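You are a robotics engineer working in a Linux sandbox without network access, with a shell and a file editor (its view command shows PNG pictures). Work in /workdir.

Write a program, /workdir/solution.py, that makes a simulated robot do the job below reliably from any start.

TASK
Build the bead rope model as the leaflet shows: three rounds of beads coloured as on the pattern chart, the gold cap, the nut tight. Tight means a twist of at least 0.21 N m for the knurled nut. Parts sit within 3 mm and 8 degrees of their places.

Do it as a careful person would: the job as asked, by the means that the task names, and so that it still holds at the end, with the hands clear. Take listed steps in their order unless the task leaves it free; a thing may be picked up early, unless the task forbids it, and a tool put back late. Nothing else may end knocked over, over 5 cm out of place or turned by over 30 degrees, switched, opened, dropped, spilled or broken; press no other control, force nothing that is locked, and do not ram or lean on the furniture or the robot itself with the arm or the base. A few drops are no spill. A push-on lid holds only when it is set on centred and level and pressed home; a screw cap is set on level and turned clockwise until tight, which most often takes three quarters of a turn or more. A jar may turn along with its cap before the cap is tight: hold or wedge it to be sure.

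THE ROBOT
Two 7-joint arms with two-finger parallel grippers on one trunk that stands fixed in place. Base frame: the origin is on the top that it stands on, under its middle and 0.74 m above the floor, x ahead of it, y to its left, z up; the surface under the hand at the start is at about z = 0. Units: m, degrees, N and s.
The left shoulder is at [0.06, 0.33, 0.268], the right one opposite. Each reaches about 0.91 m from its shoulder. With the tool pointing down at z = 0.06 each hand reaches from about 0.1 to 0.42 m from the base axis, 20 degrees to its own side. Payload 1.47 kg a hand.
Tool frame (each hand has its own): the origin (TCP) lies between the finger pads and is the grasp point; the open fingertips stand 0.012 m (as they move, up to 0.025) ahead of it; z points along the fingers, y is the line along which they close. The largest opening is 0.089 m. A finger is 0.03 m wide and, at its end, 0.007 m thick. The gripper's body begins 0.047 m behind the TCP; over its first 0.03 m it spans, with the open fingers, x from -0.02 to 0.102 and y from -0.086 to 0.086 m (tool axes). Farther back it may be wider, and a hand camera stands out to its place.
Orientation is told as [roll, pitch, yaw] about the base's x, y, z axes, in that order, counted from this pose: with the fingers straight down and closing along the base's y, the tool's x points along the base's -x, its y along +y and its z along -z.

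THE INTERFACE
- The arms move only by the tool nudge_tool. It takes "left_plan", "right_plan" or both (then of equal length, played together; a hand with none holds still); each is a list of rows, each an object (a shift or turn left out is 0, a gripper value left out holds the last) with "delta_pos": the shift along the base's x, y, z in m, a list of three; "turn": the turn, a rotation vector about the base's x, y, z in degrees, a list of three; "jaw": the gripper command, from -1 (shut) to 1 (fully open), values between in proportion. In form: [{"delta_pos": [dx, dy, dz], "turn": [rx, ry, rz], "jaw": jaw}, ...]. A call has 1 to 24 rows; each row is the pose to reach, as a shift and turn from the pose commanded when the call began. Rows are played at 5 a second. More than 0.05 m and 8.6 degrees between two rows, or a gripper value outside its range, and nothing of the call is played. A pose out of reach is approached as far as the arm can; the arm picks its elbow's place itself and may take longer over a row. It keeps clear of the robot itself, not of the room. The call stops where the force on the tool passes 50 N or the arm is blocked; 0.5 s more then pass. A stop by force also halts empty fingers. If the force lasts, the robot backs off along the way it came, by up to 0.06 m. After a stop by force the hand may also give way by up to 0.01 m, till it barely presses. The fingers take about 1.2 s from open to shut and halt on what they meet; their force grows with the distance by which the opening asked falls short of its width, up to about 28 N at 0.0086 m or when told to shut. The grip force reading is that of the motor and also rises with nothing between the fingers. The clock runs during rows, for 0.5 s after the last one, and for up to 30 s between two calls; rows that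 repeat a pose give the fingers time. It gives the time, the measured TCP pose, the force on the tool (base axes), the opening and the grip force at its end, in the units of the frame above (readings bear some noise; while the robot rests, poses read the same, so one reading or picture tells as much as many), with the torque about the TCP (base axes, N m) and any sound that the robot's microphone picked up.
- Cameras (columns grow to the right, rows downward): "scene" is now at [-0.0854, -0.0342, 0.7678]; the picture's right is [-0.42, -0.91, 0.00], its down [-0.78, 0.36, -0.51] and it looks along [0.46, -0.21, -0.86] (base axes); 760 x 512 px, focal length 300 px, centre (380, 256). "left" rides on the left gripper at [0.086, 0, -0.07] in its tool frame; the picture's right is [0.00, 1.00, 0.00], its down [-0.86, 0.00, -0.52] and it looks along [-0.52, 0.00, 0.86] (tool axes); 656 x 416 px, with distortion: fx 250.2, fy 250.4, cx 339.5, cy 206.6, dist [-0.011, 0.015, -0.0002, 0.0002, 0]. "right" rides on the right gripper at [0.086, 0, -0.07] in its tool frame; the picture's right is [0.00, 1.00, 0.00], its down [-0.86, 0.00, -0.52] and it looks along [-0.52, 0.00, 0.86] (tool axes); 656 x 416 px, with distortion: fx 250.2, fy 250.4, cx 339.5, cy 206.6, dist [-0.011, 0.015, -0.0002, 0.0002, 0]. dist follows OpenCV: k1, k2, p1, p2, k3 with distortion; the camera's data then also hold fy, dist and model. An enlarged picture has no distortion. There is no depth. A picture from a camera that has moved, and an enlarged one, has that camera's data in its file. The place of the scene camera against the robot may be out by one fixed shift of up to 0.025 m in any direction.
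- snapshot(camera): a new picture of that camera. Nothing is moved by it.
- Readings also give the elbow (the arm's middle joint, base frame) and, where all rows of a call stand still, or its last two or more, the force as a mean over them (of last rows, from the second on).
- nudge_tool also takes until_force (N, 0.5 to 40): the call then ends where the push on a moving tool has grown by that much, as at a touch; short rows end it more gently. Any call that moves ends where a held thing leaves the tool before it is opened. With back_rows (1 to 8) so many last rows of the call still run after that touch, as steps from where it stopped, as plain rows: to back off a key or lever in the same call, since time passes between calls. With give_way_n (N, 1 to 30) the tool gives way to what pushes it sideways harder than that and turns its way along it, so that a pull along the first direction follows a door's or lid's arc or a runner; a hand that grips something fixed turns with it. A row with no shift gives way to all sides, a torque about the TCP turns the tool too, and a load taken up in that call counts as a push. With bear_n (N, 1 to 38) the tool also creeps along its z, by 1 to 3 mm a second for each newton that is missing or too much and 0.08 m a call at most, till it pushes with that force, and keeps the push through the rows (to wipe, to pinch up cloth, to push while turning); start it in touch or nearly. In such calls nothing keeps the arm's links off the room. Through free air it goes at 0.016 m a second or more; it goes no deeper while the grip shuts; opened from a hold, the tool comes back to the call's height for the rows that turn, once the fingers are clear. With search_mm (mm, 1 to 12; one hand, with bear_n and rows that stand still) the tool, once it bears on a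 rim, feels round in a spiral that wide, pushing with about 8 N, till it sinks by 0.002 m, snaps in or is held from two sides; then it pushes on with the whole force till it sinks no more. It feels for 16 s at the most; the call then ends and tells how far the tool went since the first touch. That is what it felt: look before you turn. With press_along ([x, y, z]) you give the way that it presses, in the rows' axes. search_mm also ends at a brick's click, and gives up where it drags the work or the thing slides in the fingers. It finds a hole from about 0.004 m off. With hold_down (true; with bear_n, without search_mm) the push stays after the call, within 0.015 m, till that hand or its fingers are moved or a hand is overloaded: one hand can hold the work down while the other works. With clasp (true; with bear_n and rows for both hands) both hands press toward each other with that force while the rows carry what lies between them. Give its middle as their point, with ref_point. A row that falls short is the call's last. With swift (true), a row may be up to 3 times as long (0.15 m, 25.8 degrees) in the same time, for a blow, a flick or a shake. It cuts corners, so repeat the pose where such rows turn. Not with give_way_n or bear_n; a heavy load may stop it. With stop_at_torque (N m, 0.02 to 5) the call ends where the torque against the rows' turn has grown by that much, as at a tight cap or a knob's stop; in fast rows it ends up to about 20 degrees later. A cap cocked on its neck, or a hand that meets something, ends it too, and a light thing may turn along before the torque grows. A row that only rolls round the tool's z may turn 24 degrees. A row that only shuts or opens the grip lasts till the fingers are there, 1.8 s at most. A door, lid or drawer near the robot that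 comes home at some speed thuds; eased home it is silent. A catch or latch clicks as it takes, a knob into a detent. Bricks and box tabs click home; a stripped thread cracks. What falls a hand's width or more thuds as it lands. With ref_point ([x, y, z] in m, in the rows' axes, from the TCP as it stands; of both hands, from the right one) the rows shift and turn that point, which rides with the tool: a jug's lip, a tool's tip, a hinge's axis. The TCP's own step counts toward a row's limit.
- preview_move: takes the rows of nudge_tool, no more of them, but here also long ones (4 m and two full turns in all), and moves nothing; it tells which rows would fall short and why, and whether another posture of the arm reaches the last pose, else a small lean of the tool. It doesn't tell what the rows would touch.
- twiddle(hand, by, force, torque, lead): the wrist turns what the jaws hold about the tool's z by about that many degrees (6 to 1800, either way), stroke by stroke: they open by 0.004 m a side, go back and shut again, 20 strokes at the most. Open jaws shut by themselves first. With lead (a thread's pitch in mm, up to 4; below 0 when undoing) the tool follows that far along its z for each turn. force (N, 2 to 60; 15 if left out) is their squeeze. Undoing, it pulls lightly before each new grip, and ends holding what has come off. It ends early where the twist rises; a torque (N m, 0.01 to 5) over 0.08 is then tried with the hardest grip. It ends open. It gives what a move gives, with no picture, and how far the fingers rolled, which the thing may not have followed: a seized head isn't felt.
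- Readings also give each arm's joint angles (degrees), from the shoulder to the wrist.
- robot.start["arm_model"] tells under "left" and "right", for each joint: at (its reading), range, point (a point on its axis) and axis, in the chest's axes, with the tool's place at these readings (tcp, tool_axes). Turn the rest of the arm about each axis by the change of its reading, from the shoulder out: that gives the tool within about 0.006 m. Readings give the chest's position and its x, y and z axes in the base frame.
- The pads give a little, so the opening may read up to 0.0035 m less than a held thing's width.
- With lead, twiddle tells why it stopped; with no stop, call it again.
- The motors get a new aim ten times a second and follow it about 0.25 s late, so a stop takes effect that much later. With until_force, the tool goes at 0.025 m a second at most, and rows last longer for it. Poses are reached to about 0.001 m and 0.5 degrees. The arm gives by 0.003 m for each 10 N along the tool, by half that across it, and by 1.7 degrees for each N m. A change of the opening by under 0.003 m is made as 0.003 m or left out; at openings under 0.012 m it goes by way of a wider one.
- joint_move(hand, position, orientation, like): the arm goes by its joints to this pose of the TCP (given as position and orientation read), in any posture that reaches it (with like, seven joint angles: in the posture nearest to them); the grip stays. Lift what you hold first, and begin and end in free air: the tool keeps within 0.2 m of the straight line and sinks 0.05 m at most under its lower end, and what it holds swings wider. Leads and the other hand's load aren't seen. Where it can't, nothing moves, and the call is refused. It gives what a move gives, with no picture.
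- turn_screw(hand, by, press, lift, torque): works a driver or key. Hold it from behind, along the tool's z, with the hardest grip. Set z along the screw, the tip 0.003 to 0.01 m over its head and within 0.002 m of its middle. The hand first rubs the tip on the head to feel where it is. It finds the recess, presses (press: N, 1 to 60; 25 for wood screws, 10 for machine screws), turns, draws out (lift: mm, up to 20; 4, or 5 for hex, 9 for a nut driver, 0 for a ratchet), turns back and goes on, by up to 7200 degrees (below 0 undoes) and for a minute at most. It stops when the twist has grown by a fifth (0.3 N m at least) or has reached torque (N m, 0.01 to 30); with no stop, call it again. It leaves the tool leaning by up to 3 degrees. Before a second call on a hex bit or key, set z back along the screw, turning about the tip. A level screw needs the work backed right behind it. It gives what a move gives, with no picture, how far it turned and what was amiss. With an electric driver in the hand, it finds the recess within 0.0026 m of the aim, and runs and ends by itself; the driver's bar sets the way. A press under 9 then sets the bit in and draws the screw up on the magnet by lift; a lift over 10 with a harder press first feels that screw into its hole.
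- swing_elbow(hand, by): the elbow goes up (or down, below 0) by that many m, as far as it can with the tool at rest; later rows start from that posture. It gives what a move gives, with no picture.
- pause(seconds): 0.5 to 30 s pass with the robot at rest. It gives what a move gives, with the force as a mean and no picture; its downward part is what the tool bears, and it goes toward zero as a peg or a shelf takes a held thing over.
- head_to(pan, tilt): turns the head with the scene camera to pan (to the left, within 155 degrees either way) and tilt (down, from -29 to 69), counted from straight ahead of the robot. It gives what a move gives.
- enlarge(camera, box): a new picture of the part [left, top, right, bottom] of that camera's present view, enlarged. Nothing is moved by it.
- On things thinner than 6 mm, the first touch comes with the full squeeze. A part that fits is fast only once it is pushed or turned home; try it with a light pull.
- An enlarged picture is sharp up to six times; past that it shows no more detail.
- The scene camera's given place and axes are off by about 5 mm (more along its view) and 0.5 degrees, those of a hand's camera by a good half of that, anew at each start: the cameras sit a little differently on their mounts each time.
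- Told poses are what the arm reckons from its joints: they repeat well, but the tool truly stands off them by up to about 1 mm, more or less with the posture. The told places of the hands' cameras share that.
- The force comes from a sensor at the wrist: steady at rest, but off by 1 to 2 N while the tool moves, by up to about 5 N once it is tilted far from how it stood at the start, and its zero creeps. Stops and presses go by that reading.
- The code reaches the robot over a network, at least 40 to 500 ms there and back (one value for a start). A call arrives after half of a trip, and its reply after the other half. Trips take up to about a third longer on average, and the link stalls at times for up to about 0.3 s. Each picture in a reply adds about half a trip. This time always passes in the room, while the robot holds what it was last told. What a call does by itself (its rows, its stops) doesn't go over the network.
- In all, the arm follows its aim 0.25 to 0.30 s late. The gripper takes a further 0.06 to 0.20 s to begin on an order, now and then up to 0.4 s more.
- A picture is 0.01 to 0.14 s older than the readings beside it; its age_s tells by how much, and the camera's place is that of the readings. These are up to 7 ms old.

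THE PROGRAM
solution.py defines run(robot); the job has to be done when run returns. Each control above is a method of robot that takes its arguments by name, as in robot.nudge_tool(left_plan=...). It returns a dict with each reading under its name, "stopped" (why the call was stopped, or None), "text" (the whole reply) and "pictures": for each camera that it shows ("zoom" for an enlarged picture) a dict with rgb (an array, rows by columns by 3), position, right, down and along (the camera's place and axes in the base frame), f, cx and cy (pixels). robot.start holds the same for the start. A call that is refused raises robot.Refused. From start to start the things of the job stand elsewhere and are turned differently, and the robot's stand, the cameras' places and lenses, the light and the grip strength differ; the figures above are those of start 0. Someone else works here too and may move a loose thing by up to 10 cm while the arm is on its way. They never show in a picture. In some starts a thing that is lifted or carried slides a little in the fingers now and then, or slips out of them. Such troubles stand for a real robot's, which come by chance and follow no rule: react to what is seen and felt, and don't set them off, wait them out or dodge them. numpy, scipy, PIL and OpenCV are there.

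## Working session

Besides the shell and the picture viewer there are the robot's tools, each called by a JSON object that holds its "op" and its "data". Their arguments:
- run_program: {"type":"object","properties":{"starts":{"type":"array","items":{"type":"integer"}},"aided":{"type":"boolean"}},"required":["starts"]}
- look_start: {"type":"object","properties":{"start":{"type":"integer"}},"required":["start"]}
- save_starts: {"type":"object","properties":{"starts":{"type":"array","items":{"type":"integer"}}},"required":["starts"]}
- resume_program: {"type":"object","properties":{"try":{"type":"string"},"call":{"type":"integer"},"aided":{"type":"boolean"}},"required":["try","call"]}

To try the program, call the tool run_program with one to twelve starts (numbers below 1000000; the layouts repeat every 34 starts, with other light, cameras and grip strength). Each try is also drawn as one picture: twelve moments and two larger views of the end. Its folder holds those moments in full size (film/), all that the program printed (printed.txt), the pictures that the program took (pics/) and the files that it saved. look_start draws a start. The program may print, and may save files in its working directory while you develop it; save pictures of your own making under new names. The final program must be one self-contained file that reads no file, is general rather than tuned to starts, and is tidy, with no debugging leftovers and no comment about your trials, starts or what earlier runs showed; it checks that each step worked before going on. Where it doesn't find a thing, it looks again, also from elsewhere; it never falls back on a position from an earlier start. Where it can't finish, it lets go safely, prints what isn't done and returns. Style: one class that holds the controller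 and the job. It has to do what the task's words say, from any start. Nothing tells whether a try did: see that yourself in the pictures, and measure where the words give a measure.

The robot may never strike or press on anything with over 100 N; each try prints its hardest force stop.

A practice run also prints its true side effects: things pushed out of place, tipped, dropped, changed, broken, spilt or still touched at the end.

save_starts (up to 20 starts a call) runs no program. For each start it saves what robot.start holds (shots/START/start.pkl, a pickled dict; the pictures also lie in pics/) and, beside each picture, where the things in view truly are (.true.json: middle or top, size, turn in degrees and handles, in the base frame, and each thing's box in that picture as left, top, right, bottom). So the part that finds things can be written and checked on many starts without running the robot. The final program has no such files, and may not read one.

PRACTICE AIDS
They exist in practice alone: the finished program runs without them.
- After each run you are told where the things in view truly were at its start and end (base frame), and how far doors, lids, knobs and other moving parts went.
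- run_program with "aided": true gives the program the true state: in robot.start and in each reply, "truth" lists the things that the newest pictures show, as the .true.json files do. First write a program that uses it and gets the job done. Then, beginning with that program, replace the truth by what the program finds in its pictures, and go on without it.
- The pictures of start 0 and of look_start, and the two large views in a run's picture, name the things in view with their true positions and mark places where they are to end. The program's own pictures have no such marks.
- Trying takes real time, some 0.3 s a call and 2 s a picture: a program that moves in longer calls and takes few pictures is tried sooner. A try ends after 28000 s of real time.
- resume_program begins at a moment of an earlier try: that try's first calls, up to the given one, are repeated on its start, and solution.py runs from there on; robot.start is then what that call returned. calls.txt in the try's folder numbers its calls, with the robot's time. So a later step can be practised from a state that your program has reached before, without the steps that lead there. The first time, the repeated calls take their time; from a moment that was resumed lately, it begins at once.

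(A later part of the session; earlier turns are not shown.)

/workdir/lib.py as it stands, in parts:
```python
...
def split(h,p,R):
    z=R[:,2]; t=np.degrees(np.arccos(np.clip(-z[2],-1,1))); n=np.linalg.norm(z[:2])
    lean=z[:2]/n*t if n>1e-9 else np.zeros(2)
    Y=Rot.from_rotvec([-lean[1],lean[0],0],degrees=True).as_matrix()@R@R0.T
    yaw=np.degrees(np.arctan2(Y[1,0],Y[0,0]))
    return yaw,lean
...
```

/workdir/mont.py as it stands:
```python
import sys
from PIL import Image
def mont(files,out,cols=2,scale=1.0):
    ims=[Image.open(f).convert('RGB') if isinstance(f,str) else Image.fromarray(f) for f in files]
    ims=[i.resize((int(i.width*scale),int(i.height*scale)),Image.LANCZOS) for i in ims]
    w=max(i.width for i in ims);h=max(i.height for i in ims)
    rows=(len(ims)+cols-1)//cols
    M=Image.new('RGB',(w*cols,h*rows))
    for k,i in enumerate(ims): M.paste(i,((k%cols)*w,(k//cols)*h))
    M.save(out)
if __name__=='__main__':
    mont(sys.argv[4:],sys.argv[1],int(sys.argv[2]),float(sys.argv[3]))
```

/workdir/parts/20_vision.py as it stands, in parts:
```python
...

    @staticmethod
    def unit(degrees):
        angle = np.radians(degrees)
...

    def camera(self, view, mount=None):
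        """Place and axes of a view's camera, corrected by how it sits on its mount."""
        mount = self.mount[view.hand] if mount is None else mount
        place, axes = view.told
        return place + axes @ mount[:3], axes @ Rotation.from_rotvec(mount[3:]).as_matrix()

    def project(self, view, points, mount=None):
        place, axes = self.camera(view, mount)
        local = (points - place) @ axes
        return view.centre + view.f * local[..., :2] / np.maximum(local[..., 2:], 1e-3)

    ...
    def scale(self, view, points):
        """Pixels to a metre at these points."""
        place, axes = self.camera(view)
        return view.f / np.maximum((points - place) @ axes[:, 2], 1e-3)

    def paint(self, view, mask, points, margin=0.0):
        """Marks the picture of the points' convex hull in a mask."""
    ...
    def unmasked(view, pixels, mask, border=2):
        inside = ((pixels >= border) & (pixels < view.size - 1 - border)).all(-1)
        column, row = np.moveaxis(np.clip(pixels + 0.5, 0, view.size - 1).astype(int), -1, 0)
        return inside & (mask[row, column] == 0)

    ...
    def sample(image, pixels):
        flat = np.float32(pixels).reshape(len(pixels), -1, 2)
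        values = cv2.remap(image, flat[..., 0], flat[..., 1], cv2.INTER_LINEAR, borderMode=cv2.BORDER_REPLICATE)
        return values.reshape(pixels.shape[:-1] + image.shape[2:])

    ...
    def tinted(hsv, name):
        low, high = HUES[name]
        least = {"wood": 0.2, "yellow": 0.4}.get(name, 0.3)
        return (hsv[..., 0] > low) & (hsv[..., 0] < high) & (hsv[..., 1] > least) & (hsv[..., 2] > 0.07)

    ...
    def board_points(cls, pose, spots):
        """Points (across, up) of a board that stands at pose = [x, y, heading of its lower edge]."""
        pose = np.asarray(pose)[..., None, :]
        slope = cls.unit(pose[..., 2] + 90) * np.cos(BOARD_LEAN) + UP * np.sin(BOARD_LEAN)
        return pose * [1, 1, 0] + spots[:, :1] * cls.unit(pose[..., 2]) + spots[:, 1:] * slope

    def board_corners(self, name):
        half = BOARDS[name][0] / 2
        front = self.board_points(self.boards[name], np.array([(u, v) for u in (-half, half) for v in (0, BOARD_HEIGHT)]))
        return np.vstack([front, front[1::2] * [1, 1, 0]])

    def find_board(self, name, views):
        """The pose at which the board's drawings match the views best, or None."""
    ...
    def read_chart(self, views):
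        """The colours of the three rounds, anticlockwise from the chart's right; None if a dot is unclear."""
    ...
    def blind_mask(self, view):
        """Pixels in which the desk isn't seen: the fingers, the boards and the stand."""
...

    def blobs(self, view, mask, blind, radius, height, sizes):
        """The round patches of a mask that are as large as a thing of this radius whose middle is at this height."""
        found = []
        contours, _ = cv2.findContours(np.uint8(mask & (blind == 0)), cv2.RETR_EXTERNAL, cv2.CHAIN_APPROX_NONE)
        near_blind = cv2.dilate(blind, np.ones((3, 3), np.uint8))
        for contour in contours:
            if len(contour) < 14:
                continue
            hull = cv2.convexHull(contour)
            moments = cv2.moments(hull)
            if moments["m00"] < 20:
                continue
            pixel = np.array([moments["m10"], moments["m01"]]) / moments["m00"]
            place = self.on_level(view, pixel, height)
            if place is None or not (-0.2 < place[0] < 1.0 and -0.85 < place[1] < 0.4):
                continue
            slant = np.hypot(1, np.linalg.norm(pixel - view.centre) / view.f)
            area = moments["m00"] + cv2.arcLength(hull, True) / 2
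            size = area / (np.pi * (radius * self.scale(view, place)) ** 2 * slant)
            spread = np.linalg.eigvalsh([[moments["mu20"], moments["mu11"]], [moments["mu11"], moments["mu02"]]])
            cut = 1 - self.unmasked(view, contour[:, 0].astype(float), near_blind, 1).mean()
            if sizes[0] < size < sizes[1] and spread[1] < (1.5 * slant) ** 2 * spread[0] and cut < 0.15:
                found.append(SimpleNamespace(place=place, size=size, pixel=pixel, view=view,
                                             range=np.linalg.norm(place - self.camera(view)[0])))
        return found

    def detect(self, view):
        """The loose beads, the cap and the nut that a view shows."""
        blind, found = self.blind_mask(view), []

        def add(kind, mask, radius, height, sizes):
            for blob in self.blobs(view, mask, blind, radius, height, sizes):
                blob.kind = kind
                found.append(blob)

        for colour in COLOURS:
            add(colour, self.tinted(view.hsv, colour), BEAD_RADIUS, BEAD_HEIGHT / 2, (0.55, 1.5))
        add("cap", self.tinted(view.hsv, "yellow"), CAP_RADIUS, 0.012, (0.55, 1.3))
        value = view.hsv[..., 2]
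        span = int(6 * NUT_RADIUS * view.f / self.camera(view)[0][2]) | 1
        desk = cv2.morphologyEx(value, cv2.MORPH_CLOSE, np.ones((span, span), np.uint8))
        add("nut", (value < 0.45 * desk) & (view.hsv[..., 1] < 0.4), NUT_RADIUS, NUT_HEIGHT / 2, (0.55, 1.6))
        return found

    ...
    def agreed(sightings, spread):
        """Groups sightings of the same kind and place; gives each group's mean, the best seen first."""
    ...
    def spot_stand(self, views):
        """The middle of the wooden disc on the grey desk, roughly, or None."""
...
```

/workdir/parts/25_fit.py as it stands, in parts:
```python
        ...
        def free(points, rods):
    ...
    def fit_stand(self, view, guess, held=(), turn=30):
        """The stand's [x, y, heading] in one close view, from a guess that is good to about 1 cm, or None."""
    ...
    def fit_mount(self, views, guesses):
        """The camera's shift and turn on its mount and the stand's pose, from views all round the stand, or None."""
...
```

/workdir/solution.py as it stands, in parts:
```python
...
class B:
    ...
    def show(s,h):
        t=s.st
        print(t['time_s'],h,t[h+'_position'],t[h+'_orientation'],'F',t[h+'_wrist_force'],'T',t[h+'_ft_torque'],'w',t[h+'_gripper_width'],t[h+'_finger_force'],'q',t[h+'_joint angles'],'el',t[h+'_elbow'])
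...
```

```bash
cd /workdir && cat > parts/00_head.py <<'E'
"""Builds the bead rope model: three rounds of beads as on the chart, the gold cap and the nut.

The right hand does the work and is guided by its own camera. A pose is [x, y, z, yaw, pitch] of
the TCP (m, degrees); a positive pitch raises the hand's camera side.
"""
from types import SimpleNamespace

import cv2
import numpy as np
from scipy.optimize import minimize
from scipy.spatial import ConvexHull
from scipy.spatial.transform import Rotation

UP = np.array([0.0, 0.0, 1.0])
FINGERS_DOWN = np.diag([-1.0, 1.0, -1.0])

# The arms. A twist is the hand's yaw counted from its bearing as seen from the shoulder.
TWISTS = np.arange(20.0, 331.0, 10.0)
WRIST_BACK, WRIST_RANGE = 0.247, (0.185, 0.70)
LEFT_PARKED = np.array([0.27, 0.17, 0.55, 20.0, 0.0])
LOOKOUTS = [(0.42, -0.27, 0.36), (0.28, -0.12, 0.36), (0.45, -0.48, 0.36)]
TRAVEL_HEIGHTS = (0.19, 0.24, 0.30, 0.36)

# The parts, as solids of revolution: (radius, height) pairs.
BEAD_RADIUS, BEAD_HEIGHT, BEAD_FLAT, BEAD_MOUTH = 0.0145, 0.022, 0.0102, 0.005
BEAD_SHAPE = [(BEAD_RADIUS - (BEAD_RADIUS - BEAD_FLAT) * t * t, t * BEAD_HEIGHT / 2) for t in np.linspace(-1, 1, 11)]
STAND_SHAPE = [(0.068, 0.010), (0.068, 0.022), (0.058, 0.028)]
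STAND_RADIUS, STAND_FLOOR = 0.068, 0.028
PIN_RING, PIN_RADIUS, PIN_TOP = 0.033, 0.0025, 0.102
ROD_RADIUS, ROD_TOP = 0.003, 0.135
CAP_RADIUS, CAP_HEIGHT, KNOB_RADIUS = 0.038, 0.034, 0.011
NUT_RADIUS, NUT_HEIGHT = 0.0155, 0.026

HUES = {"pink": (-45, 0), "yellow": (31, 68), "teal": (160, 205), "wood": (8, 30)}
COLOURS = ("pink", "yellow", "teal")

# How each part is gripped: its width there, the height of the grip and how far the fingertips reach below it.
GRIPS = {colour: (2 * BEAD_RADIUS, BEAD_HEIGHT / 2, 0.0065) for colour in COLOURS}
GRIPS.update(cap=(2 * KNOB_RADIUS, 0.028, 0.006), nut=(2 * NUT_RADIUS, 0.011, 0.007))

# The two leaning boards. Marks are (across, up, half width, half height, brightness) of their drawings.
BOARD_LEAN, BOARD_HEIGHT, BOARD_DEPTH = np.radians(60), 0.30, 0.2
CHART_DOTS = np.array([[(0.0275 + 0.0303 * np.cos(k * np.pi / 3), 0.0536 + 0.0923 * row + 0.0303 * np.sin(k * np.pi / 3))
                        for k in range(6)] for row in range(3)])
BOARDS = {
    "chart": (0.17, [(u, v, 0.014, 0.014, 0.25) for u, v in CHART_DOTS.reshape(-1, 2)]
              + [(-0.055, v, 0.008, 0.015, 0.4) for v in CHART_DOTS[:, 0, 1] + 0.012]),
    "leaflet": (0.42, [(-0.153, 0.183, 0.043, 0.031, 0.15), (-0.051, 0.19, 0.043, 0.037, 0.4),
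                       (0.052, 0.195, 0.04, 0.042, 0.4), (0.153, 0.197, 0.038, 0.044, 0.4),
                       (-0.152, 0.062, 0.036, 0.045, 0.4), (-0.051, 0.074, 0.018, 0.018, 0.15),
                       (-0.051, 0.015, 0.045, 0.03, 0.5), (0.052, 0.066, 0.044, 0.046, 0.15),
                       (0.154, 0.071, 0.046, 0.046, 0.15)]),
}


class BeadRope:
    """The controller and the job."""

    def __init__(self, robot):
        self.robot, self.state = robot, dict(robot.start)
        self.shoulders = {hand: np.array(robot.start["arm_model"][hand]["point"][0][:2]) for hand in ("left", "right")}
        self.lenses = {hand: self.lens_of(robot.start["pictures"][hand], hand) for hand in ("left", "right")}
        self.mount = {hand: np.zeros(6) for hand in ("left", "right")}
        self.white, self.calibrated = {}, False
        self.boards, self.stand, self.things = {}, None, []
        self.plan, self.filled = None, [0] * 6
        self.capped, self.tight, self.held = False, False, None

E
cat > parts/10_motion.py <<'E'
    # ------------------------------------------------------------------ moving

    def order(self, control, **arguments):
        reply = getattr(self.robot, control)(**arguments)
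        self.state.update(reply)
        return reply

    def tool(self, hand="right"):
        """The measured place and axes of a hand's TCP."""
        turn = Rotation.from_euler("xyz", self.state[hand + "_orientation"], degrees=True)
        return np.array(self.state[hand + "_position"], float), turn.as_matrix() @ FINGERS_DOWN

    def pose(self, hand="right"):
        _, pitch, yaw = self.state[hand + "_orientation"]
        return np.array([*self.state[hand + "_position"], yaw, pitch])

    def width(self, hand="right"):
        return self.state[hand + "_gripper_width"]

    @staticmethod
    def unit(degrees):
        angle = np.radians(degrees)
        return np.stack([np.cos(angle), np.sin(angle), np.zeros_like(angle)], -1)

    @staticmethod
    def axes_of(poses):
        return Rotation.from_euler("yz", np.asarray(poses)[..., [4, 3]], degrees=True).as_matrix() @ FINGERS_DOWN

    @staticmethod
    def raised(pose, height):
        return np.array([pose[0], pose[1], height, pose[3], pose[4]])

    @staticmethod
    def fingertip(width):
        """How far the fingertips stand ahead of the TCP at this opening."""
        return np.sqrt(0.055 ** 2 - (width / 2 - 0.009) ** 2) - 0.0299

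    def bearing(self, place, hand="right"):
        dx, dy = np.moveaxis(np.asarray(place)[..., :2] - self.shoulders[hand], -1, 0)
        return np.degrees(np.arctan2(dy, dx))

    def polar(self, pose, hand="right"):
        """A pose as bearing, radius, height, twist and pitch about the shoulder."""
        bearing = self.bearing(pose, hand)
        radius = np.linalg.norm(pose[:2] - self.shoulders[hand])
        return np.array([bearing, radius, pose[2], (pose[3] - bearing) % 360, pose[4]])

    def path(self, ways, hand="right", step=0.04, turn=8.0):
        """Poses from the present one through the given ones, on arcs about the shoulder and within the wrist's range."""
        poses, start = [], self.polar(self.pose(hand), hand)
        for way in ways:
            end = self.polar(way, hand)
            bearing, radius, height, twist, pitch = end - start
            length = np.linalg.norm([np.radians(bearing) * max(start[1], end[1]), radius, height])
            count = int(np.ceil(max(length / step, np.hypot(bearing + twist, pitch) / turn, 1)))
            for bearing, radius, height, twist, pitch in np.linspace(start, end, count + 1)[1:]:
                poses.append([*(self.shoulders[hand] + radius * self.unit(bearing)[:2]), height, bearing + twist, pitch])
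            start = end
        return np.array(poses)

    def rows(self, poses, hand="right", opening=None):
        place, axes = self.tool(hand)
        turns = Rotation.from_matrix(self.axes_of(poses) @ axes.T).as_rotvec(degrees=True)
        jaw = {} if opening is None else {"jaw": self.jaw(opening)}
        return [{"delta_pos": (pose[:3] - place).tolist(), "turn": turn.tolist(), **jaw} for pose, turn in zip(poses, turns)]

    @staticmethod
    def jaw(opening):
        return float(np.clip(opening / 0.0445 - 1, -1, 1))

    def go(self, *ways, hand="right", opening=None, step=0.04, **options):
        """Moves through the poses; gives the reason why it was stopped, or None."""
        poses = self.path(ways, hand, step)
        for part in np.array_split(poses, int(np.ceil(len(poses) / 22))):
            stopped = self.order("nudge_tool", **{hand + "_plan": self.rows(part, hand, opening)}, **options)["stopped"]
            if stopped:
                return stopped
        return None

    def settle(self, pose):
        """Goes to a pose close by, exactly."""
        for _ in range(4):
            stopped = self.go(pose, pose, step=0.01)
            if stopped or np.linalg.norm(self.pose()[:2] - pose[:2]) < 0.00035:
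                return stopped
        return None

    def set_opening(self, opening, hand="right"):
        self.order("nudge_tool", **{hand + "_plan": [{"jaw": self.jaw(opening)}] * 2})

    def in_reach(self, ways, hand="right"):
        poses = self.path(ways, hand, step=0.15, turn=35)
        return "every row is in reach" in self.robot.preview_move(**{hand + "_plan": self.rows(poses, hand)})["text"]

    # ------------------------------------------------------------------ keeping clear

    @classmethod
    def solid(cls, shape, count=60):
        """Points on the circles of a solid of revolution."""
        circle = cls.unit(np.arange(count) * 360 / count)
        return np.concatenate([radius * circle + height * UP for radius, height in shape])

    @staticmethod
    def balls(points, radius):
        points = np.reshape(points, (-1, 3))
        return np.column_stack([points, np.full(len(points), radius)])

    def pin_foot(self, pin):
        """Where a pin stands on the desk's plane; no pin means the centre rod."""
        middle = self.stand * [1, 1, 0]
        return middle if pin is None else middle + PIN_RING * self.unit(self.stand[2] + 60.0 * pin)

    def bead_seat(self, pin, level):
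        return self.pin_foot(pin) + UP * (STAND_FLOOR + (level + 0.5) * BEAD_HEIGHT)

    def stand_balls(self):
        """Balls (x, y, z, radius) that cover the stand and what is on it."""
        middle = self.pin_foot(None)
        balls = [self.balls(middle + self.solid([(0.056, 0.016)], 24), 0.014)]
        for pin, top, radius in [(pin, PIN_TOP, PIN_RADIUS) for pin in range(6)] + [(None, ROD_TOP, ROD_RADIUS)]:
            balls.append(self.balls(self.pin_foot(pin) + np.arange(top - radius, STAND_FLOOR, -0.004)[:, None] * UP, radius))
        balls.append(self.balls([self.bead_seat(pin, level) for pin in range(6) for level in range(self.filled[pin])],
                                BEAD_RADIUS))
        if self.capped:
            balls.append(self.balls(middle + self.solid([(CAP_RADIUS - 0.008, 0.102)], 18), 0.009))
        return np.vstack(balls)

    def room_balls(self):
        """Balls that cover the boards, the robot's columns and a fence round the part of the desk known to be free."""
        balls = [self.balls(np.append(foot, 0) + np.arange(0, 0.3, 0.03)[:, None] * UP, radius)
                 for foot, radius in ((self.shoulders["right"], 0.062), (np.zeros(2), 0.05))]
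        known = [self.shoulders["right"], np.zeros(2)] + [thing.place[:2] for thing in self.things] + list(self.visited)
        for name, pose in self.boards.items():
            half = BOARDS[name][0] / 2
            spots = np.stack(np.meshgrid(np.linspace(-half, half, int(half / 0.01)), np.linspace(0, BOARD_HEIGHT, 16)), -1)
            face = self.board_points(pose, spots.reshape(-1, 2)).reshape(16, -1, 3)
            behind = face[::2, [0, -1], None] + np.linspace(0, 1, 8)[:, None] * self.unit(pose[2] + 90) * (
                BOARD_DEPTH * (1 - np.linspace(0, 0.75, 8)))[:, None, None, None]
            balls += [self.balls(face, 0.012), self.balls(behind, 0.012)]
            known += list(self.board_corners(name)[:, :2])
        corners = (np.array(known)[:, None] + 0.125 * self.unit(np.arange(0, 360, 15.0))[:, :2]).reshape(-1, 2)
        corners = corners[ConvexHull(corners).vertices]
        fence = np.concatenate([np.linspace(a, b, int(np.linalg.norm(b - a) / 0.03) + 1, endpoint=False)
                                for a, b in zip(corners, np.roll(corners, -1, 0))])
        balls += [self.balls(np.column_stack([fence, np.full(len(fence), z)]), 0.04) for z in np.arange(0.02, 0.45, 0.06)]
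        return np.vstack(balls)

    def obstacles(self, but=None):
        balls = [self.room_balls()] + ([] if self.stand is None else [self.stand_balls()])
        for thing in self.things:
            foot = thing.place * [1, 1, 0]
            if thing.kind == "cap":
                balls.append(self.balls(foot + self.solid([(CAP_RADIUS - 0.007, 0.007)], 18), 0.008))
            if thing is not but:
                size, height, _ = GRIPS[thing.kind]
                balls.append(self.balls(foot + UP * height, size / 2 + 0.001))
        return np.vstack(balls)

    def clearance(self, poses, opening, balls, load=False):
        """For each pose, the least distance between the hand and the balls."""
        face, tip = opening / 2, self.fingertip(opening)
        boxes = [(-0.016, 0.016, face, face + 0.008 + 0.41 * back, tip - back - 0.005, tip - back)
                 for back in np.arange(0, 0.04, 0.005)]
        boxes += [(-0.019, 0.019, 0.01, face + 0.022, tip - 0.05, tip - 0.04), (-0.02, 0.02, 0.01, face + 0.042, -0.09, tip - 0.05),
                  (-0.02, 0.02, -0.05, 0.05, -0.077, -0.047), (-0.04, 0.04, -0.055, 0.055, -0.17, -0.077),
                  (-0.046, 0.046, -0.046, 0.046, -0.3, -0.17), (0.0, 0.11, -0.02, 0.02, -0.13, -0.055)]
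        if load:
            radius = CAP_RADIUS if self.held.kind == "cap" else NUT_RADIUS
            x, _, z = self.held.middle
            boxes.append((x - radius, x + radius, -radius, radius, z, z + GRIPS[self.held.kind][1]))
        low, high = np.array(boxes)[:, ::2], np.array(boxes)[:, 1::2]
        gaps = []
        for pose, axes in zip(poses, self.axes_of(poses)):
            local = (balls[:, :3] - pose[:3]) @ axes
            near = (np.hypot(local[:, 0], local[:, 1]) < 0.14 + balls[:, 3]) & (local[:, 2] < 0.08 + balls[:, 3])
            local = local[near, None]
            local[..., 1] = np.abs(local[..., 1])
            outside = np.linalg.norm(np.maximum(np.maximum(low - local, local - high), 0), axis=2)
            gaps.append((outside - balls[near, 3:]).min(initial=0.025))
        return np.array(gaps)

    def route(self, goal, opening):
        """Poses that lead to the goal over everything on the desk, as low as is safe; None if there are none."""
        def within_range(pose, height):
            bearing, radius = self.polar(pose)[:2]
            place = self.shoulders["right"] + np.clip(radius, 0.27, 0.66) * self.unit(bearing)[:2]
            return np.array([*place, max(height, pose[2]), *pose[3:]])

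        start, balls, load = self.pose(), self.obstacles(), self.held is not None
        needed = min(0.012, self.clearance(np.array([start, goal]), opening, balls, load).min() - 0.003)
        for height in TRAVEL_HEIGHTS:
            ways = [within_range(start, height), within_range(goal, height), goal]
            if self.clearance(self.path(ways, step=0.02), opening, balls, load).min() > needed:
                return ways
        return None

E
python3 - <<'E'
s=open('/workdir/parts/20_vision.py').read()
a=s.index("    @staticmethod\n    def unit"); b=s.index("    def camera(self")
new='''    def lens_of(self, picture, hand):
        """A hand camera's place and axes in the tool frame, with its focal length, centre and size."""
        place, axes = self.tool(hand)
        facing = Rotation.from_matrix(np.array([picture[name] for name in ("right", "down", "along")]).T).as_matrix()
        return SimpleNamespace(place=(picture["position"] - place) @ axes, axes=axes.T @ facing, f=picture["f"],
                               centre=np.array([picture["cx"], picture["cy"]]), size=np.array(picture["rgb"].shape[1::-1]))

    def view_from(self, tool, opening, hand="right", lens=None):
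        """The geometry of a picture taken at this place and axes of the TCP, with a mask of the hand's own fingers."""
        lens = lens or self.lenses[hand]
        place, axes = tool
        view = SimpleNamespace(f=lens.f, centre=lens.centre, size=lens.size, hand=hand, tool=tool,
                               told=(place + axes @ self.lenses[hand].place, axes @ self.lenses[hand].axes),
                               fingers=np.zeros(lens.size[::-1], np.uint8))
        face, tip = opening / 2, self.fingertip(opening)
        pad = [(x, face + thick, tip - back) for x in (-0.015, 0.015) for thick, back in ((0, 0), (0.007, 0), (0, 0.04), (0.014, 0.04))]
        links = [(x, y, z) for x in (-0.018, 0.018) for y, z in (
            (face + 0.002, tip - 0.04), (face + 0.018, tip - 0.038), (face + 0.037, tip - 0.06), (0.05, -0.09), (0.012, -0.08))]
        margin = 0.0005 if self.calibrated and hand == "right" else 0.005
        for part in (pad, links):
            for side in (-1, 1):
                self.paint(view, view.fingers, place + np.multiply(part, [1, side, 1]) @ axes.T, margin)
        return view

    def make_view(self, picture, hand="right"):
        """A picture just taken, undistorted and white-balanced, with its geometry."""
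        lens = self.lens_of(picture, hand)
        view = self.view_from(self.tool(hand), self.width(hand), hand, lens)
        rgb = np.asarray(picture["rgb"], np.float32) / 255
        if picture.get("dist") is not None:
            matrix = np.array([[lens.f, 0, lens.centre[0]], [0, lens.f, lens.centre[1]], [0, 0, 1]])
            told = matrix + np.diag([0, picture.get("fy", lens.f) - lens.f, 0])
            maps = cv2.initUndistortRectifyMap(told, np.asarray(picture["dist"], float), None, matrix,
                                               tuple(map(int, lens.size)), cv2.CV_32FC1)
            rgb = cv2.remap(rgb, *maps, cv2.INTER_LINEAR, borderMode=cv2.BORDER_REPLICATE)
            view.fingers[(np.minimum(*maps) < 0) | (maps[0] > lens.size[0] - 1) | (maps[1] > lens.size[1] - 1)] = 1
        if hand not in self.white:
            _, saturation, value = cv2.split(cv2.cvtColor(rgb, cv2.COLOR_RGB2HSV))
            grey = rgb[(saturation < 0.3) & (value > 0.2) & (value < 0.9)]
            self.white[hand] = np.median(grey / grey.mean(1, keepdims=True), 0) if len(grey) else np.ones(3, np.float32)
        view.rgb = rgb / self.white[hand]
        view.hsv = cv2.cvtColor(cv2.GaussianBlur(view.rgb, (0, 0), 0.6), cv2.COLOR_RGB2HSV)
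        view.hsv[..., 0] = (view.hsv[..., 0] + 90) % 360 - 90
        return view

    def look(self, hand="right"):
        return self.make_view(self.robot.snapshot(camera=hand)["pictures"][hand], hand)

    def look_closely(self, points):
        """An enlarged picture of these points, taken at rest."""
        self.order("pause", seconds=0.5)
        whole = self.view_from(self.tool(), self.width())
        pixels = self.project(whole, points).clip(0, whole.size)
        share = np.clip((np.ptp(pixels, axis=0) / whole.size).max(), 0.17, 1)
        corner = np.clip((pixels.min(0) + pixels.max(0) - share * whole.size) / 2, 0, (1 - share) * whole.size)
        box = [int(value) for value in (*corner, *(corner + share * whole.size))]
        return self.make_view(self.robot.enlarge(camera="right", box=box)["pictures"]["zoom"])

'''
s=s[:a]+new+s[b:]
open('/workdir/parts/20_vision.py','w').write(s)
h=open('/workdir/parts/00_head.py').read()
h=h.replace("self.boards, self.stand, self.things = {}, None, []","self.boards, self.stand, self.things, self.visited = {}, None, [], []")
open('/workdir/parts/00_head.py','w').write(h)
E
```

```text
(no output)
```

```bash
cd /workdir && python3 - <<'E'
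s=open('/workdir/parts/20_vision.py').read()
a=s.index("    def detect(self"); b=s.index("    @staticmethod\n    def agreed")
new='''    def masks(self, view):
        """For each kind of part, the pixels that have its colour."""
        masks = {colour: self.tinted(view.hsv, colour) for colour in COLOURS}
        value = view.hsv[..., 2]
        span = int(6 * NUT_RADIUS * view.f / self.camera(view)[0][2]) | 1
        desk = cv2.morphologyEx(value, cv2.MORPH_CLOSE, np.ones((span, span), np.uint8))
        return dict(masks, cap=masks["yellow"], nut=(value < 0.45 * desk) & (view.hsv[..., 1] < 0.4))

    def detect(self, view):
        """The loose beads, the cap and the nut that a view shows."""
        blind = self.blind_mask(view)
        return [blob for kind, mask in self.masks(view).items() for blob in self.blobs(view, kind, mask, blind)]

'''
s=s[:a]+new+s[b:]
s=s.replace('''    def blobs(self, view, mask, blind, radius, height, sizes):
        """The round patches of a mask that are as large as a thing of this radius whose middle is at this height."""
        found = []
''','''    def blobs(self, view, kind, mask, blind):
        """The round patches of a mask that are as large as a part of this kind would be there."""
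        radius, height = BULK[kind]
        found = []
''')
s=s.replace("if sizes[0] < size < sizes[1] and","if 0.55 < size < 1.55 and")
s=s.replace("""SimpleNamespace(place=place, size=size, pixel=pixel, view=view,
                                             range=np.linalg.norm(place - self.camera(view)[0]))""","""SimpleNamespace(kind=kind, place=place, range=np.linalg.norm(place - self.camera(view)[0]))""")
open('/workdir/parts/20_vision.py','w').write(s)
h=open('/workdir/parts/00_head.py').read()
h=h.replace("# How each part is gripped","""# How each part looks from afar: its radius and the height of its middle.
BULK = {colour: (BEAD_RADIUS, BEAD_HEIGHT / 2) for colour in COLOURS}
BULK.update(cap=(CAP_RADIUS, 0.012), nut=(NUT_RADIUS, NUT_HEIGHT / 2))

# How each part is gripped""")
open('/workdir/parts/00_head.py','w').write(h)
E
cat > parts/30_map.py <<'E'
    # ------------------------------------------------------------------ knowing where things are

    def still_needed(self, kind):
        """How many parts of this kind should lie on the desk."""
        if kind in COLOURS:
            count = sum(self.plan[level][pin] == kind for pin in range(6) for level in range(self.filled[pin], 3))
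        else:
            count = not (self.capped if kind == "cap" else self.tight)
        return count - (self.held is not None and self.held.kind == kind)

    def of_kind(self, kind):
        return [thing for thing in self.things if thing.kind == kind]

    def all_known(self):
        return all(len(self.of_kind(kind)) >= self.still_needed(kind) for kind in BULK)

    def sweep(self, lookout):
        """Pictures taken all round from above this place."""
        twists = np.linspace(25, 325, 6)[::1 if self.polar(self.pose())[3] < 175 else -1]
        poses = [np.array([*lookout, self.bearing(lookout) + twist, 0]) for twist in twists]
        opening = None if self.held else 0.089
        if self.boards:
            self.travel(poses[0])
        views = []
        for pose in poses:
            self.must(not self.go(pose, opening=opening), "the hand was stopped while looking round")
            views.append(self.look())
        return views

    def list_things(self, views):
        groups = self.agreed([blob for view in views for blob in self.detect(view)], 0.02)
        self.things = [thing for kind in BULK
                       for thing in [g for g in groups if g.kind == kind and g.votes > 1][:self.still_needed(kind)]]
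        self.visited += [thing.place[:2] for thing in self.things]

    def look_round(self, views=()):
        """Looks for the stand and the loose parts from one place after another, till all are found."""
        views = list(views)
        for lookout in LOOKOUTS:
            if views:
                self.list_things(views)
                if self.all_known():
                    return
            views += self.sweep(lookout)
            self.follow_stand(views[-6:])
        self.list_things(views)

    def follow_stand(self, views):
        """Takes up the stand's new place if these pictures show that it was moved; tells whether they do."""
        place = self.spot_stand(views)
        if place is None or np.linalg.norm(place - self.stand[:2]) < 0.012:
            return False
        self.stand[:2], self.stand_sure = place, False
        return True

    def notice(self):
        """Takes a picture and brings the places of the things near the hand up to date."""
        view = self.look()
        self.follow_stand([view])
        sightings = [seen for seen in self.detect(view) if seen.range < 0.4]
        blind, masks = self.blind_mask(view), self.masks(view)
        kept = []
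        for thing in self.things:
            same = [s for s in sightings if s.kind == thing.kind and np.linalg.norm(s.place - thing.place) < 0.02]
            pixels = self.project(view, thing.place + self.solid([(0.7 * BULK[thing.kind][0], 0)], 12))
            in_sight = self.unmasked(view, pixels, blind, 10).all() and self.scale(view, thing.place) > view.f / 0.35
            if same:
                thing.place = same[0].place
                sightings = [seen for seen in sightings if seen is not same[0]]
            if same or not in_sight or self.sample(np.float32(masks[thing.kind]), pixels).mean() > 0.15:
                kept.append(thing)
        self.things = kept
        for seen in sorted(sightings, key=lambda s: s.range):
            if len(self.of_kind(seen.kind)) < self.still_needed(seen.kind):
                self.things.append(seen)
        return view

    def stand_points(self):
        return self.pin_foot(None) + self.solid([(STAND_RADIUS + 0.01, 0.015), (PIN_RING, PIN_TOP), (0.005, ROD_TOP)], 16)

    def above_stand(self, twist):
        """Goes above the stand, follows it if it was moved, and gives a close picture of it."""
        for _ in range(6):
            self.travel(np.array([*self.stand[:2], 0.2, self.bearing(self.stand) + twist, 0]))
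            place = self.spot_stand([self.look()])
            if place is None:
                self.follow_stand(self.sweep(LOOKOUTS[0]))
                continue
            shift, self.stand[:2] = np.linalg.norm(place - self.stand[:2]), place
            if shift < 0.015:
                return self.look_closely(self.stand_points())
        raise RuntimeError("the stand wasn't found")

    def calibrate(self):
        """Measures how the camera sits on the hand, and the stand's pose, from four sides of the stand."""
        for attempt in range(4):
            views, guesses = [], []
            for twist in (np.arange(40, 311, 90) - 5 * attempt)[::1 if self.polar(self.pose())[3] < 175 else -1]:
                views.append(self.above_stand(twist))
                guesses.append(self.fit_stand(views[-1], self.stand))
            if all(guess is not None for guess in guesses) and np.ptp(guesses, axis=0)[:2].max() < 0.025:
                result = self.fit_mount(views, guesses)
                if result is not None:
                    (self.mount["right"], self.stand), self.calibrated, self.stand_sure = result, True, True
                    return
        raise RuntimeError("the stand couldn't be measured")

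    def study_chart(self, views):
        """Reads the chart from close in front of it."""
        dots = self.board_points(self.boards["chart"], CHART_DOTS.reshape(-1, 2))
        for distance, side in ((0.2, 0), (0.22, -0.08), (0.25, 0.08)):
            place = (self.boards["chart"] * [1, 1, 0] + 0.3 * UP - distance * self.unit(self.boards["chart"][2] + 90)
                     + side * self.unit(self.boards["chart"][2]))
            poses = np.array([[*place, self.bearing(place) + twist, 0] for twist in TWISTS])
            sights = [self.view_from((place, axes), self.width()) for axes in self.axes_of(poses)]
            hidden = [(~self.unmasked(sight, self.project(sight, dots), sight.fingers, 15)).sum()
                      + np.linalg.norm(self.project(sight, dots) - sight.centre, axis=1).mean() / sight.f for sight in sights]
            self.travel(poses[np.argmin(hidden)])
            close = [self.look_closely(self.board_corners("chart")[:4])]
            pose = self.find_board("chart", views + close)
            self.boards["chart"] = self.boards["chart"] if pose is None else pose
            self.plan = self.read_chart(close)
            if self.plan is not None:
                return
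        raise RuntimeError("the chart couldn't be read")

    def survey(self):
        """Finds the boards, the stand and the parts, and reads the chart."""
        self.must(not self.go(LEFT_PARKED, hand="left"), "the left hand was stopped on its way aside")
        views, boards, place = [], {}, None
        for lookout in LOOKOUTS:
            views += self.sweep(lookout)
            boards = {name: self.find_board(name, views) for name in BOARDS}
            if all(pose is not None for pose in boards.values()):
                self.boards = boards
                place = self.spot_stand(views)
            if place is not None:
                break
        self.must(place is not None, "the leaflet, the chart or the stand wasn't found")
        self.stand = np.append(place, 0)
        self.calibrate()
        pose = self.find_board("leaflet", views)
        self.boards["leaflet"] = self.boards["leaflet"] if pose is None else pose
        self.study_chart(views)
        self.stand[2] -= 60 * np.round((self.stand[2] - self.boards["chart"][2]) / 60)
        self.look_round(views)

E
cat > parts/40_job.py <<'E'
    # ------------------------------------------------------------------ taking a part

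    @staticmethod
    def must(condition, trouble):
        if not condition:
            raise RuntimeError(trouble)

    def travel(self, goal):
        ways = self.route(goal, self.width())
        self.must(ways is not None, "no free way was found")
        stopped = self.go(*ways)
        self.must(not stopped, f"the hand was stopped on its way ({stopped})")

    def grip_poses(self, kind, place, offset, pitch):
        """The poses at this pitch that have a part between the fingertips, offset along the tool's x."""
        size, height, depth = GRIPS[kind]
        if pitch:
            offset, depth = -0.005 * np.sign(pitch), min(depth, 0.005)
        poses = np.zeros((len(TWISTS), 5))
        poses[:, 3], poses[:, 4] = self.bearing(place) + TWISTS, pitch
        axes = self.axes_of(poses)
        poses[:, :3] = np.append(place[:2], height) - axes @ [offset, 0, self.fingertip(size) - depth]
        wrist = np.linalg.norm((poses[:, :3] - WRIST_BACK * axes[:, :, 2])[:, :2] - self.shoulders["right"], axis=1)
        return poses[(wrist > WRIST_RANGE[0]) & (wrist < WRIST_RANGE[1])]

    def plan_grip(self, kind, offset, twist):
        """The part of this kind that is easiest to take, with the grip's pose and the way there; None if there is none."""
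        opening = GRIPS[kind][0] + 0.015
        for lean in (0, 10, 20, 30):
            options = []
            for thing in self.of_kind(kind):
                poses = np.vstack([self.grip_poses(kind, thing.place, offset, pitch) for pitch in {-lean, lean}])
                gaps = self.clearance(poses, opening, self.obstacles(but=thing)) if len(poses) else []
                options += [(abs(self.polar(pose)[3] - twist) / 100 + 5 * np.linalg.norm(pose[:2] - self.stand[:2])
                             - 1000 * min(gap, 0.012), thing, pose) for pose, gap in zip(poses, gaps) if gap > 0.003]
            tried = []
            for _, thing, pose in sorted(options, key=lambda option: option[0]):
                if any(other is thing and np.abs(pose - was)[3:].max() < 25 and pose[4] == was[4] for other, was in tried):
                    continue
                tried.append((thing, pose))
                ways = self.route(pose + [0, 0, 0.06, 0, 0], opening)
                if ways is not None and self.in_reach(ways + [pose]):
                    return thing, pose, ways
        return None

    def take(self, kind, offset, twist):
        """Tries once to pick up a part of this kind."""
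        size = GRIPS[kind][0]
        opening = size + 0.015
        plan = self.plan_grip(kind, offset, twist)
        self.must(plan is not None, f"no {kind} part is within reach")
        thing, pose, ways = plan
        planned = thing.place
        for leg in (ways[:-1], ways[-1:]):
            stopped = self.go(*leg, opening=opening)
            self.must(not stopped, f"the hand was stopped on its way ({stopped})")
            self.notice()
            shift = np.append(thing.place - planned, [0, 0])
            if (not any(other is thing for other in self.things) or np.linalg.norm(shift) > 0.008
                    or self.clearance([pose + shift], opening, self.obstacles(but=thing))[0] < 0.001):
                return False
        pose = pose + shift
        stopped = self.go(pose + [0, 0, 0.028, 0, 0]) or self.go(pose, step=0.004, until_force=6)
        if not stopped:
            self.set_opening(size - 0.012)
        if stopped or abs(self.width() - size) > 0.004:
            self.set_opening(opening)
            self.go(ways[-1])
            return False
        place, axes = self.tool()
        middle = (np.append(thing.place[:2], GRIPS[kind][1]) - place) @ axes * [1, 0, 1]
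        self.held = SimpleNamespace(kind=kind, middle=middle, axis=UP @ axes)
        self.things = [other for other in self.things if other is not thing]
        self.go(ways[-1])
        return True

    # ------------------------------------------------------------------ putting a part on the stand

    def held_pose(self, held, place, yaw):
        """The pose at this yaw that has the held part upright with its middle at this place."""
        pose = np.array([0, 0, 0, yaw, np.degrees(np.arctan2(held.axis[0], -held.axis[2]))])
        pose[:3] = place - self.axes_of(pose) @ held.middle
        return pose

    def plan_seat(self, held, pin, rest):
        """The yaw at which a part can be lowered farthest along a pin, and the height of its middle then."""
        balls, foot = np.vstack([self.stand_balls(), self.room_balls()]), self.pin_foot(pin)
        heights = np.arange(rest + 0.001, rest + 0.1, 0.001)[::-1]
        outward = self.stand[2] + 60.0 * (pin or 0) + 180
        yaws = outward + np.arange(-180, 180, 5.0)
        twists = (yaws - self.bearing(foot)) % 360
        options = []
        for yaw in yaws[(twists > TWISTS[0]) & (twists < TWISTS[-1]) & (np.abs((yaws - outward + 90) % 180 - 90) < 31)]:
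            top = self.held_pose(held, foot, yaw)
            gaps = self.clearance(top + heights[:, None] * [0, 0, 1, 0, 0], GRIPS[held.kind][0] + 0.006, balls)
            lowest = heights[max(np.cumprod(gaps > 0.0015).sum() - 1, 0)]
            options.append((max(lowest, rest + 0.02) + 2e-5 * abs(yaw - outward) + 1e-4 * abs((yaw - outward + 90) % 180 - 90), yaw, lowest))
        return min(options)[1:]

    def held_points(self):
        place, axes = self.tool()
        radius = BULK[self.held.kind][0] + 0.008
        return place + axes @ self.held.middle + self.solid([(radius, -0.015), (radius, 0.015)], 12)

    def check_stand(self, view):
        place, axes = self.tool()
        held = [] if self.held is None else [(place + axes @ self.held.middle, BULK[self.held.kind][0] + 0.002)]
        pose = self.fit_stand(view, self.stand, held, turn=3)
        self.must(pose is not None, "the stand was lost")
        self.stand = pose

    def thread_bead(self, pin, level):
        rest = self.bead_seat(pin, level)[2]
        yaw, release = self.plan_seat(self.held, pin, rest)
        for height in (0.17, PIN_TOP + BEAD_HEIGHT / 2 + 0.008):
            pose = self.held_pose(self.held, self.pin_foot(pin) + height * UP, yaw)
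            self.travel(pose) if height > 0.16 else self.settle(pose)
            view = self.look_closely(np.vstack([self.stand_points(), self.held_points()]))
            self.check_stand(view)
        pose = self.held_pose(self.held, self.pin_foot(pin) + (PIN_TOP + BEAD_HEIGHT / 2 + 0.004) * UP, yaw)
        self.settle(pose)
        engaged = max(release, PIN_TOP + BEAD_HEIGHT / 2 - 0.012)
        stopped = self.go(self.held_pose(self.held, self.pin_foot(pin) + engaged * UP, yaw), step=0.002, until_force=4)
        if not stopped and release < engaged:
            stopped = self.go(self.held_pose(self.held, self.pin_foot(pin) + release * UP, yaw), step=0.005, until_force=4)
        self.must(not stopped, f"the bead stuck ({stopped})")
        self.set_opening(2 * BEAD_RADIUS + 0.006)
        self.held = None
        self.filled[pin] += 1
        self.go(self.raised(self.pose(), 0.18), step=0.02)
        self.look_closely(self.stand_points())

    def add_bead(self, pin, level):
        colour, rest = self.plan[level][pin], self.bead_seat(pin, level)[2]
        depth = self.fingertip(2 * BEAD_RADIUS) - GRIPS[colour][2]
        seats = {offset: self.plan_seat(SimpleNamespace(kind=colour, middle=np.array([offset, 0, depth]), axis=-UP), pin, rest)
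                 for offset in (-0.006, 0.006)}
        offset = min(seats, key=lambda offset: seats[offset][1] + offset / 4)
        for _ in range(6):
            if not self.all_known():
                self.look_round()
            if self.take(colour, offset, (seats[offset][0] - self.bearing(self.stand)) % 360):
                self.thread_bead(pin, level)
                return
        raise RuntimeError(f"no {colour} bead could be put on")

    def build(self):
        self.survey()
        for level in range(3):
            for pin in (0, 2, 4, 1, 3, 5):
                self.add_bead(pin, level)


def run(robot):
    BeadRope(robot).build()
E
cat > parts/90_dev.py <<'E'


# ---------------- development tail
import pickle, time, traceback, copy
np.set_printoptions(precision=4, suppress=True, linewidth=200)
class Dev(BeadRope):
    n = 0
    truth = None
    quiet = ()
    def log(self, *a):
        print('%6.1f' % self.state['time_s'], *a)
    def memory(self):
        return {k: copy.deepcopy(v) for k, v in self.__dict__.items() if k not in ('robot', 'state')}
    def order(self, control, **kw):
        r = super().order(control, **kw)
        if r.get('stopped') or r.get('sound') or 'short' in r['text'] or 'heard' in r['text'] or 'sound' in r['text']:
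            self.log('REPLY', control, r.get('stopped'), '|', ' / '.join(l for l in r['text'].split('\n') if not l.startswith(('left_', 'right_j', 'right_e', 'chest', 'time_s', 'head', 'truth')))[:600])
        return r
    def make_view(self, picture, hand='right'):
        self.n += 1
        st = {k: v for k, v in self.state.items() if k not in ('pictures', 'arm_model', 'text', 'truth')}
        pickle.dump((picture, st, self.truth, self.memory()), open('p%03d.pkl' % self.n, 'wb'))
        v = super().make_view(picture, hand); v.n = self.n
        return v
    def true(self, name, near):
        c = [t for t in self.truth or [] if name in t['name']]
        if not c: return None
        t = min(c, key=lambda t: np.linalg.norm(np.array(t['centre']) - near))
        return np.array(t['centre']), t['yaw'], t['tilt']

class Spy:
    def __init__(self, robot):
        self._r = robot; self.start = robot.start; self.Refused = robot.Refused; self.job = None; self.count = 0
    def __getattr__(self, name):
        f = getattr(self._r, name)
        def g(**kw):
            r = f(**kw); self.count += 1
            if name in ('snapshot', 'enlarge'): self.job.truth = r.get('truth')
            return r
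        return g

def wrap(name, show):
    f = getattr(BeadRope, name)
    def g(self, *a, **kw):
        r = f(self, *a, **kw)
        s = show(self, r, *a, **kw)
        if s is not None: self.log('c%d p%d' % (self.robot.count, self.n), name, s)
        return r
    setattr(Dev, name, g)
R = lambda x, k=1: None if x is None else np.round(np.asarray(x, float) * k, 1).tolist()
E
cat > parts/91_run.py <<'E'
wrap('calibrate', lambda s, r: (R(s.mount['right'][:3], 1e3), R(np.degrees(s.mount['right'][3:])), s.stand))
wrap('survey', lambda s, r: ([''.join(c[0] for c in x) for x in s.plan], s.stand, s.boards, len(s.things)))
wrap('plan_grip', lambda s, r, *a: None if r is None else (r[0].kind, R(r[0].place[:2], 1e3), R(s.polar(r[1])[3:]), [round(w[2], 2) for w in r[2]]))
wrap('take', lambda s, r, *a: (r, s.width(), s.held and R(s.held.middle, 1e3)))
wrap('in_reach', lambda s, r, w: None if r else (R(s.polar(w[-1])[[0,3,4]]), R(s.polar(w[-1])[1],1e3)))
def cs(s, r, v):
    p, A = s.tool(); out = [R(s.stand, [1e3, 1e3, 1])]
    if s.held:
        t = s.true(s.held.kind, p + A @ s.held.middle)
        if t: out += [R((t[0] - p) @ A, 1e3), t[2]]
    return out
wrap('check_stand', cs)
wrap('set_opening', lambda s, r, o: (R(s.pose()[2], 1e3), s.state['right_wrist_force'], s.width(), s.state['right_finger_force']) if o > 0.03 else None)
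wrap('thread_bead', lambda s, r, pin, level: (pin, level, R(s.bead_seat(pin, level), 1e3), s.true(s.plan[level][pin], s.bead_seat(pin, level))))
def run(robot):
    spy = Spy(robot); job = spy.job = Dev(spy)
    try:
        job.build()
    except Exception:
        traceback.print_exc(limit=-3, file=__import__('sys').stdout)
E
cat > mk.sh <<'E'
#!/bin/bash
cd /workdir
if [ "$1" = final ]; then cat parts/[0-8]*.py > solution.py; else cat parts/[0-8]*.py parts/90_dev.py parts/${1:-91_run.py} > solution.py; fi
python3 -m pyflakes solution.py 2>/dev/null; python3 -c "import ast;ast.parse(open('solution.py').read())"; wc -l solution.py
E
chmod +x mk.sh; printf '\n' >> parts/20_vision.py; printf '\n' >> parts/25_fit.py; sed -i 's/self.white, self.calibrated = {}, False/self.white, self.calibrated, self.stand_sure = {}, False, False/' parts/00_head.py; ./mk.sh
```

```text
1061 solution.py
```

{"op": "run_program", "data": {"starts": [3], "aided": true}}

```text
start 3: the program ran to its end; ended at 70 s after 38 calls; force stops 0; side effects: none; picture: runs/008_start3/film.png
truly, at the start (base frame, m): pin stand middle [0.391, -0.193, 0.068], turned -130.0 degrees; pink model bead middle [0.536, -0.608, 0.011], turned 179.0 degrees; yellow model bead middle [0.344, -0.311, 0.011], turned -127.0 degrees; teal model bead middle [0.467, -0.464, 0.011], turned -17.0 degrees; pink model bead middle [0.214, -0.154, 0.011], turned 135.0 degrees; yellow model bead middle [0.168, -0.223, 0.011], turned 157.0 degrees; teal model bead middle [0.497, -0.293, 0.011], turned -131.0 degrees; teal model bead middle [0.384, -0.572, 0.011], turned 64.0 degrees; pink model bead middle [0.647, -0.491, 0.011], turned -167.0 degrees; yellow model bead middle [0.435,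 -0.321, 0.011], turned -172.0 degrees; teal model bead middle [0.193, -0.339, 0.011], turned 119.0 degrees; pink model bead middle [0.271, -0.098, 0.011], turned 20.0 degrees; yellow model bead middle [0.477, -0.382, 0.011], turned -143.0 degrees; yellow model bead middle [0.396, -0.432, 0.011], turned 160.0 degrees; teal model bead middle [0.206, 0.024, 0.011], turned -131.0 degrees; pink model bead middle [0.555, -0.453, 0.011], turned 66.0 degrees
truly, at the end (base frame, m): pin stand middle [0.391, -0.193, 0.068], turned -130.0 degrees; pink model bead middle [0.536, -0.608, 0.011], turned 179.0 degrees; yellow model bead middle [0.344, -0.311, 0.011], turned -127.0 degrees; teal model bead middle [0.467, -0.464, 0.011], turned -17.0 degrees; pink model bead middle [0.214, -0.154, 0.011], turned 135.0 degrees; yellow model bead middle [0.168, -0.223, 0.011], turned 157.0 degrees; teal model bead middle [0.497, -0.293, 0.011], turned -131.0 degrees; teal model bead middle [0.384, -0.572, 0.011], turned 64.0 degrees; pink model bead middle [0.647, -0.491, 0.011], turned -167.0 degrees; yellow model bead middle [0.435, -0.321, 0.011], turned -172.0 degrees; teal model bead middle [0.193, -0.339, 0.011], turned 119.0 degrees; pink model bead middle [0.271, -0.098, 0.011], turned 20.0 degrees; yellow model bead middle [0.477, -0.382, 0.011], turned -143.0 degrees; yellow model bead middle [0.396, -0.432, 0.011], turned 160.0 degrees; teal model bead middle [0.206, 0.024, 0.011], turned -131.0 degrees; pink model bead middle [0.555, -0.453, 0.011], turned 66.0 degrees
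  50.2 c29 p14 calibrate ([0.0, 4.4, 1.0], [0.8, -0.0, -0.2], array([  0.3914,  -0.1936, -10.002 ]))
Traceback (most recent call last):
  File "solution.py", line 1036, in g
    r = f(self, *a, **kw)
  File "solution.py", line 833, in survey
    self.study_chart(views)
    ~~~~~~~~~~~~~~~~^^^^^^^
  File "solution.py", line 814, in study_chart
    raise RuntimeError("the chart couldn't be read")
RuntimeError: the chart couldn't be read
```

```bash
cd /workdir && cat > off.py <<'E'
import numpy as np, cv2, time, json, pickle, glob, copy, sys
from mont import mont
exec(''.join(open(f).read() for f in sorted(glob.glob('/workdir/parts/[0-8]*.py'))))
np.set_printoptions(precision=4,suppress=True,linewidth=200)
def rundir(run,start): return '/workdir/runs/%03d_start%d'%(run,start)
def L(run,start,n,job=None):
    """job and view of picture n"""
    pic,st,truth,mem=pickle.load(open(rundir(run,start)+'/p%03d.pkl'%n,'rb'))
    j=job or BeadRope.__new__(BeadRope)
    if job is None: j.__dict__.update(mem)
    j.state=st; j.truth=truth
    v=j.make_view(pic,'right'); v.n=n
    return j,v
def count(run,start): return len(glob.glob(rundir(run,start)+'/p*.pkl'))
def u8(v,g=1): return np.uint8(np.clip(np.maximum(v.rgb,0)**g*255,0,255))
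def dots(im,P,c=(0,0,255),r=1):
    for p in np.reshape(P,(-1,2)):
        if abs(p).max()<3000: cv2.circle(im,(int(round(p[0])),int(round(p[1]))),r,c,-1)
    return im
def label(im,t):
    cv2.putText(im,str(t),(4,18),0,0.6,(0,0,0),3); cv2.putText(im,str(t),(4,18),0,0.6,(255,255,255),1); return im
R=lambda x,k=1: None if x is None else np.round(np.asarray(x,float)*k,1).tolist()
E
cat > t5.py <<'E'
from off import *
ims=[]
for n in (15,16,17):
    j,v=L(8,3,n); print(j.boards,j.pose())
    P=j.project(v,j.board_points(j.boards['chart'],CHART_DOTS.reshape(-1,2)))
    print(j.sample(v.hsv,P).round(2).T, j.unmasked(v,P,v.fingers))
    ims.append(dots(u8(v),P))
mont(ims,'v/a.png',3,1)
E
rm -f v/a.png; python3 t5.py
```

```text
{'chart': array([  0.6985,  -0.2773, -52.1805]), 'leaflet': array([  0.455 ,  -0.0211, -43.3079])} [ 0.5403 -0.4002  0.3001 31.8    -0.1   ]
[[-15.47  41.11 185.12 -16.29  41.5  185.2  184.75 -15.55  42.45 185.83 -16.01  41.64  41.06 185.01 -16.03  41.62 185.32 -15.86]
 [  0.69   0.89   0.76   0.69   0.88   0.77   0.76   0.69   0.88   0.76   0.69   0.89   0.89   0.76   0.69   0.88   0.75   0.69]
 [  0.62   0.66   0.37   0.64   0.68   0.36   0.37   0.66   0.7    0.41   0.66   0.68   0.67   0.36   0.65   0.7    0.4    0.66]] [ True  True  True  True  True  True  True  True  True  True  True  True  True False False  True  True  True]
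{'chart': array([  0.6963,  -0.2761, -52.0042]), 'leaflet': array([  0.455 ,  -0.0211, -43.3079])} [ 0.4739 -0.348   0.2999 77.3     0.1   ]
[[-15.78  40.95 184.98 -16.02  41.88 184.99 184.6  -15.86  42.51 185.64 -15.78  41.58  41.28 184.7  -15.88  41.8  185.32 -15.44]
 [  0.69   0.88   0.75   0.69   0.88   0.76   0.76   0.68   0.88   0.76   0.69   0.88   0.88   0.75   0.69   0.88   0.75   0.69]
 [  0.66   0.7    0.38   0.67   0.72   0.4    0.39   0.69   0.73   0.43   0.69   0.71   0.71   0.38   0.67   0.73   0.41   0.69]] [ True  True  True  True  True  True  True  True  True  True  True  True  True  True False False  True  True]
{'chart': array([  0.697 ,  -0.2765, -51.7656]), 'leaflet': array([  0.455 ,  -0.0211, -43.3079])} [  0.5501  -0.4941   0.3    111.4     -0.2   ]
[[-15.81  41.04 185.56 -15.89  42.4  185.43 185.45 -15.73  42.09 185.53 -15.81  41.57  41.52  39.6  -15.81  41.88 185.02 -15.64]
 [  0.7    0.89   0.76   0.7    0.89   0.77   0.77   0.69   0.89   0.76   0.7    0.89   0.9    0.09   0.7    0.89   0.76   0.7 ]
 [  0.57   0.61   0.34   0.59   0.64   0.33   0.33   0.59   0.64   0.36   0.59   0.61   0.62   0.63   0.59   0.63   0.36   0.6 ]] [ True  True  True  True  True  True  True  True  True  True  True  True False False False  True  True  True]
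```

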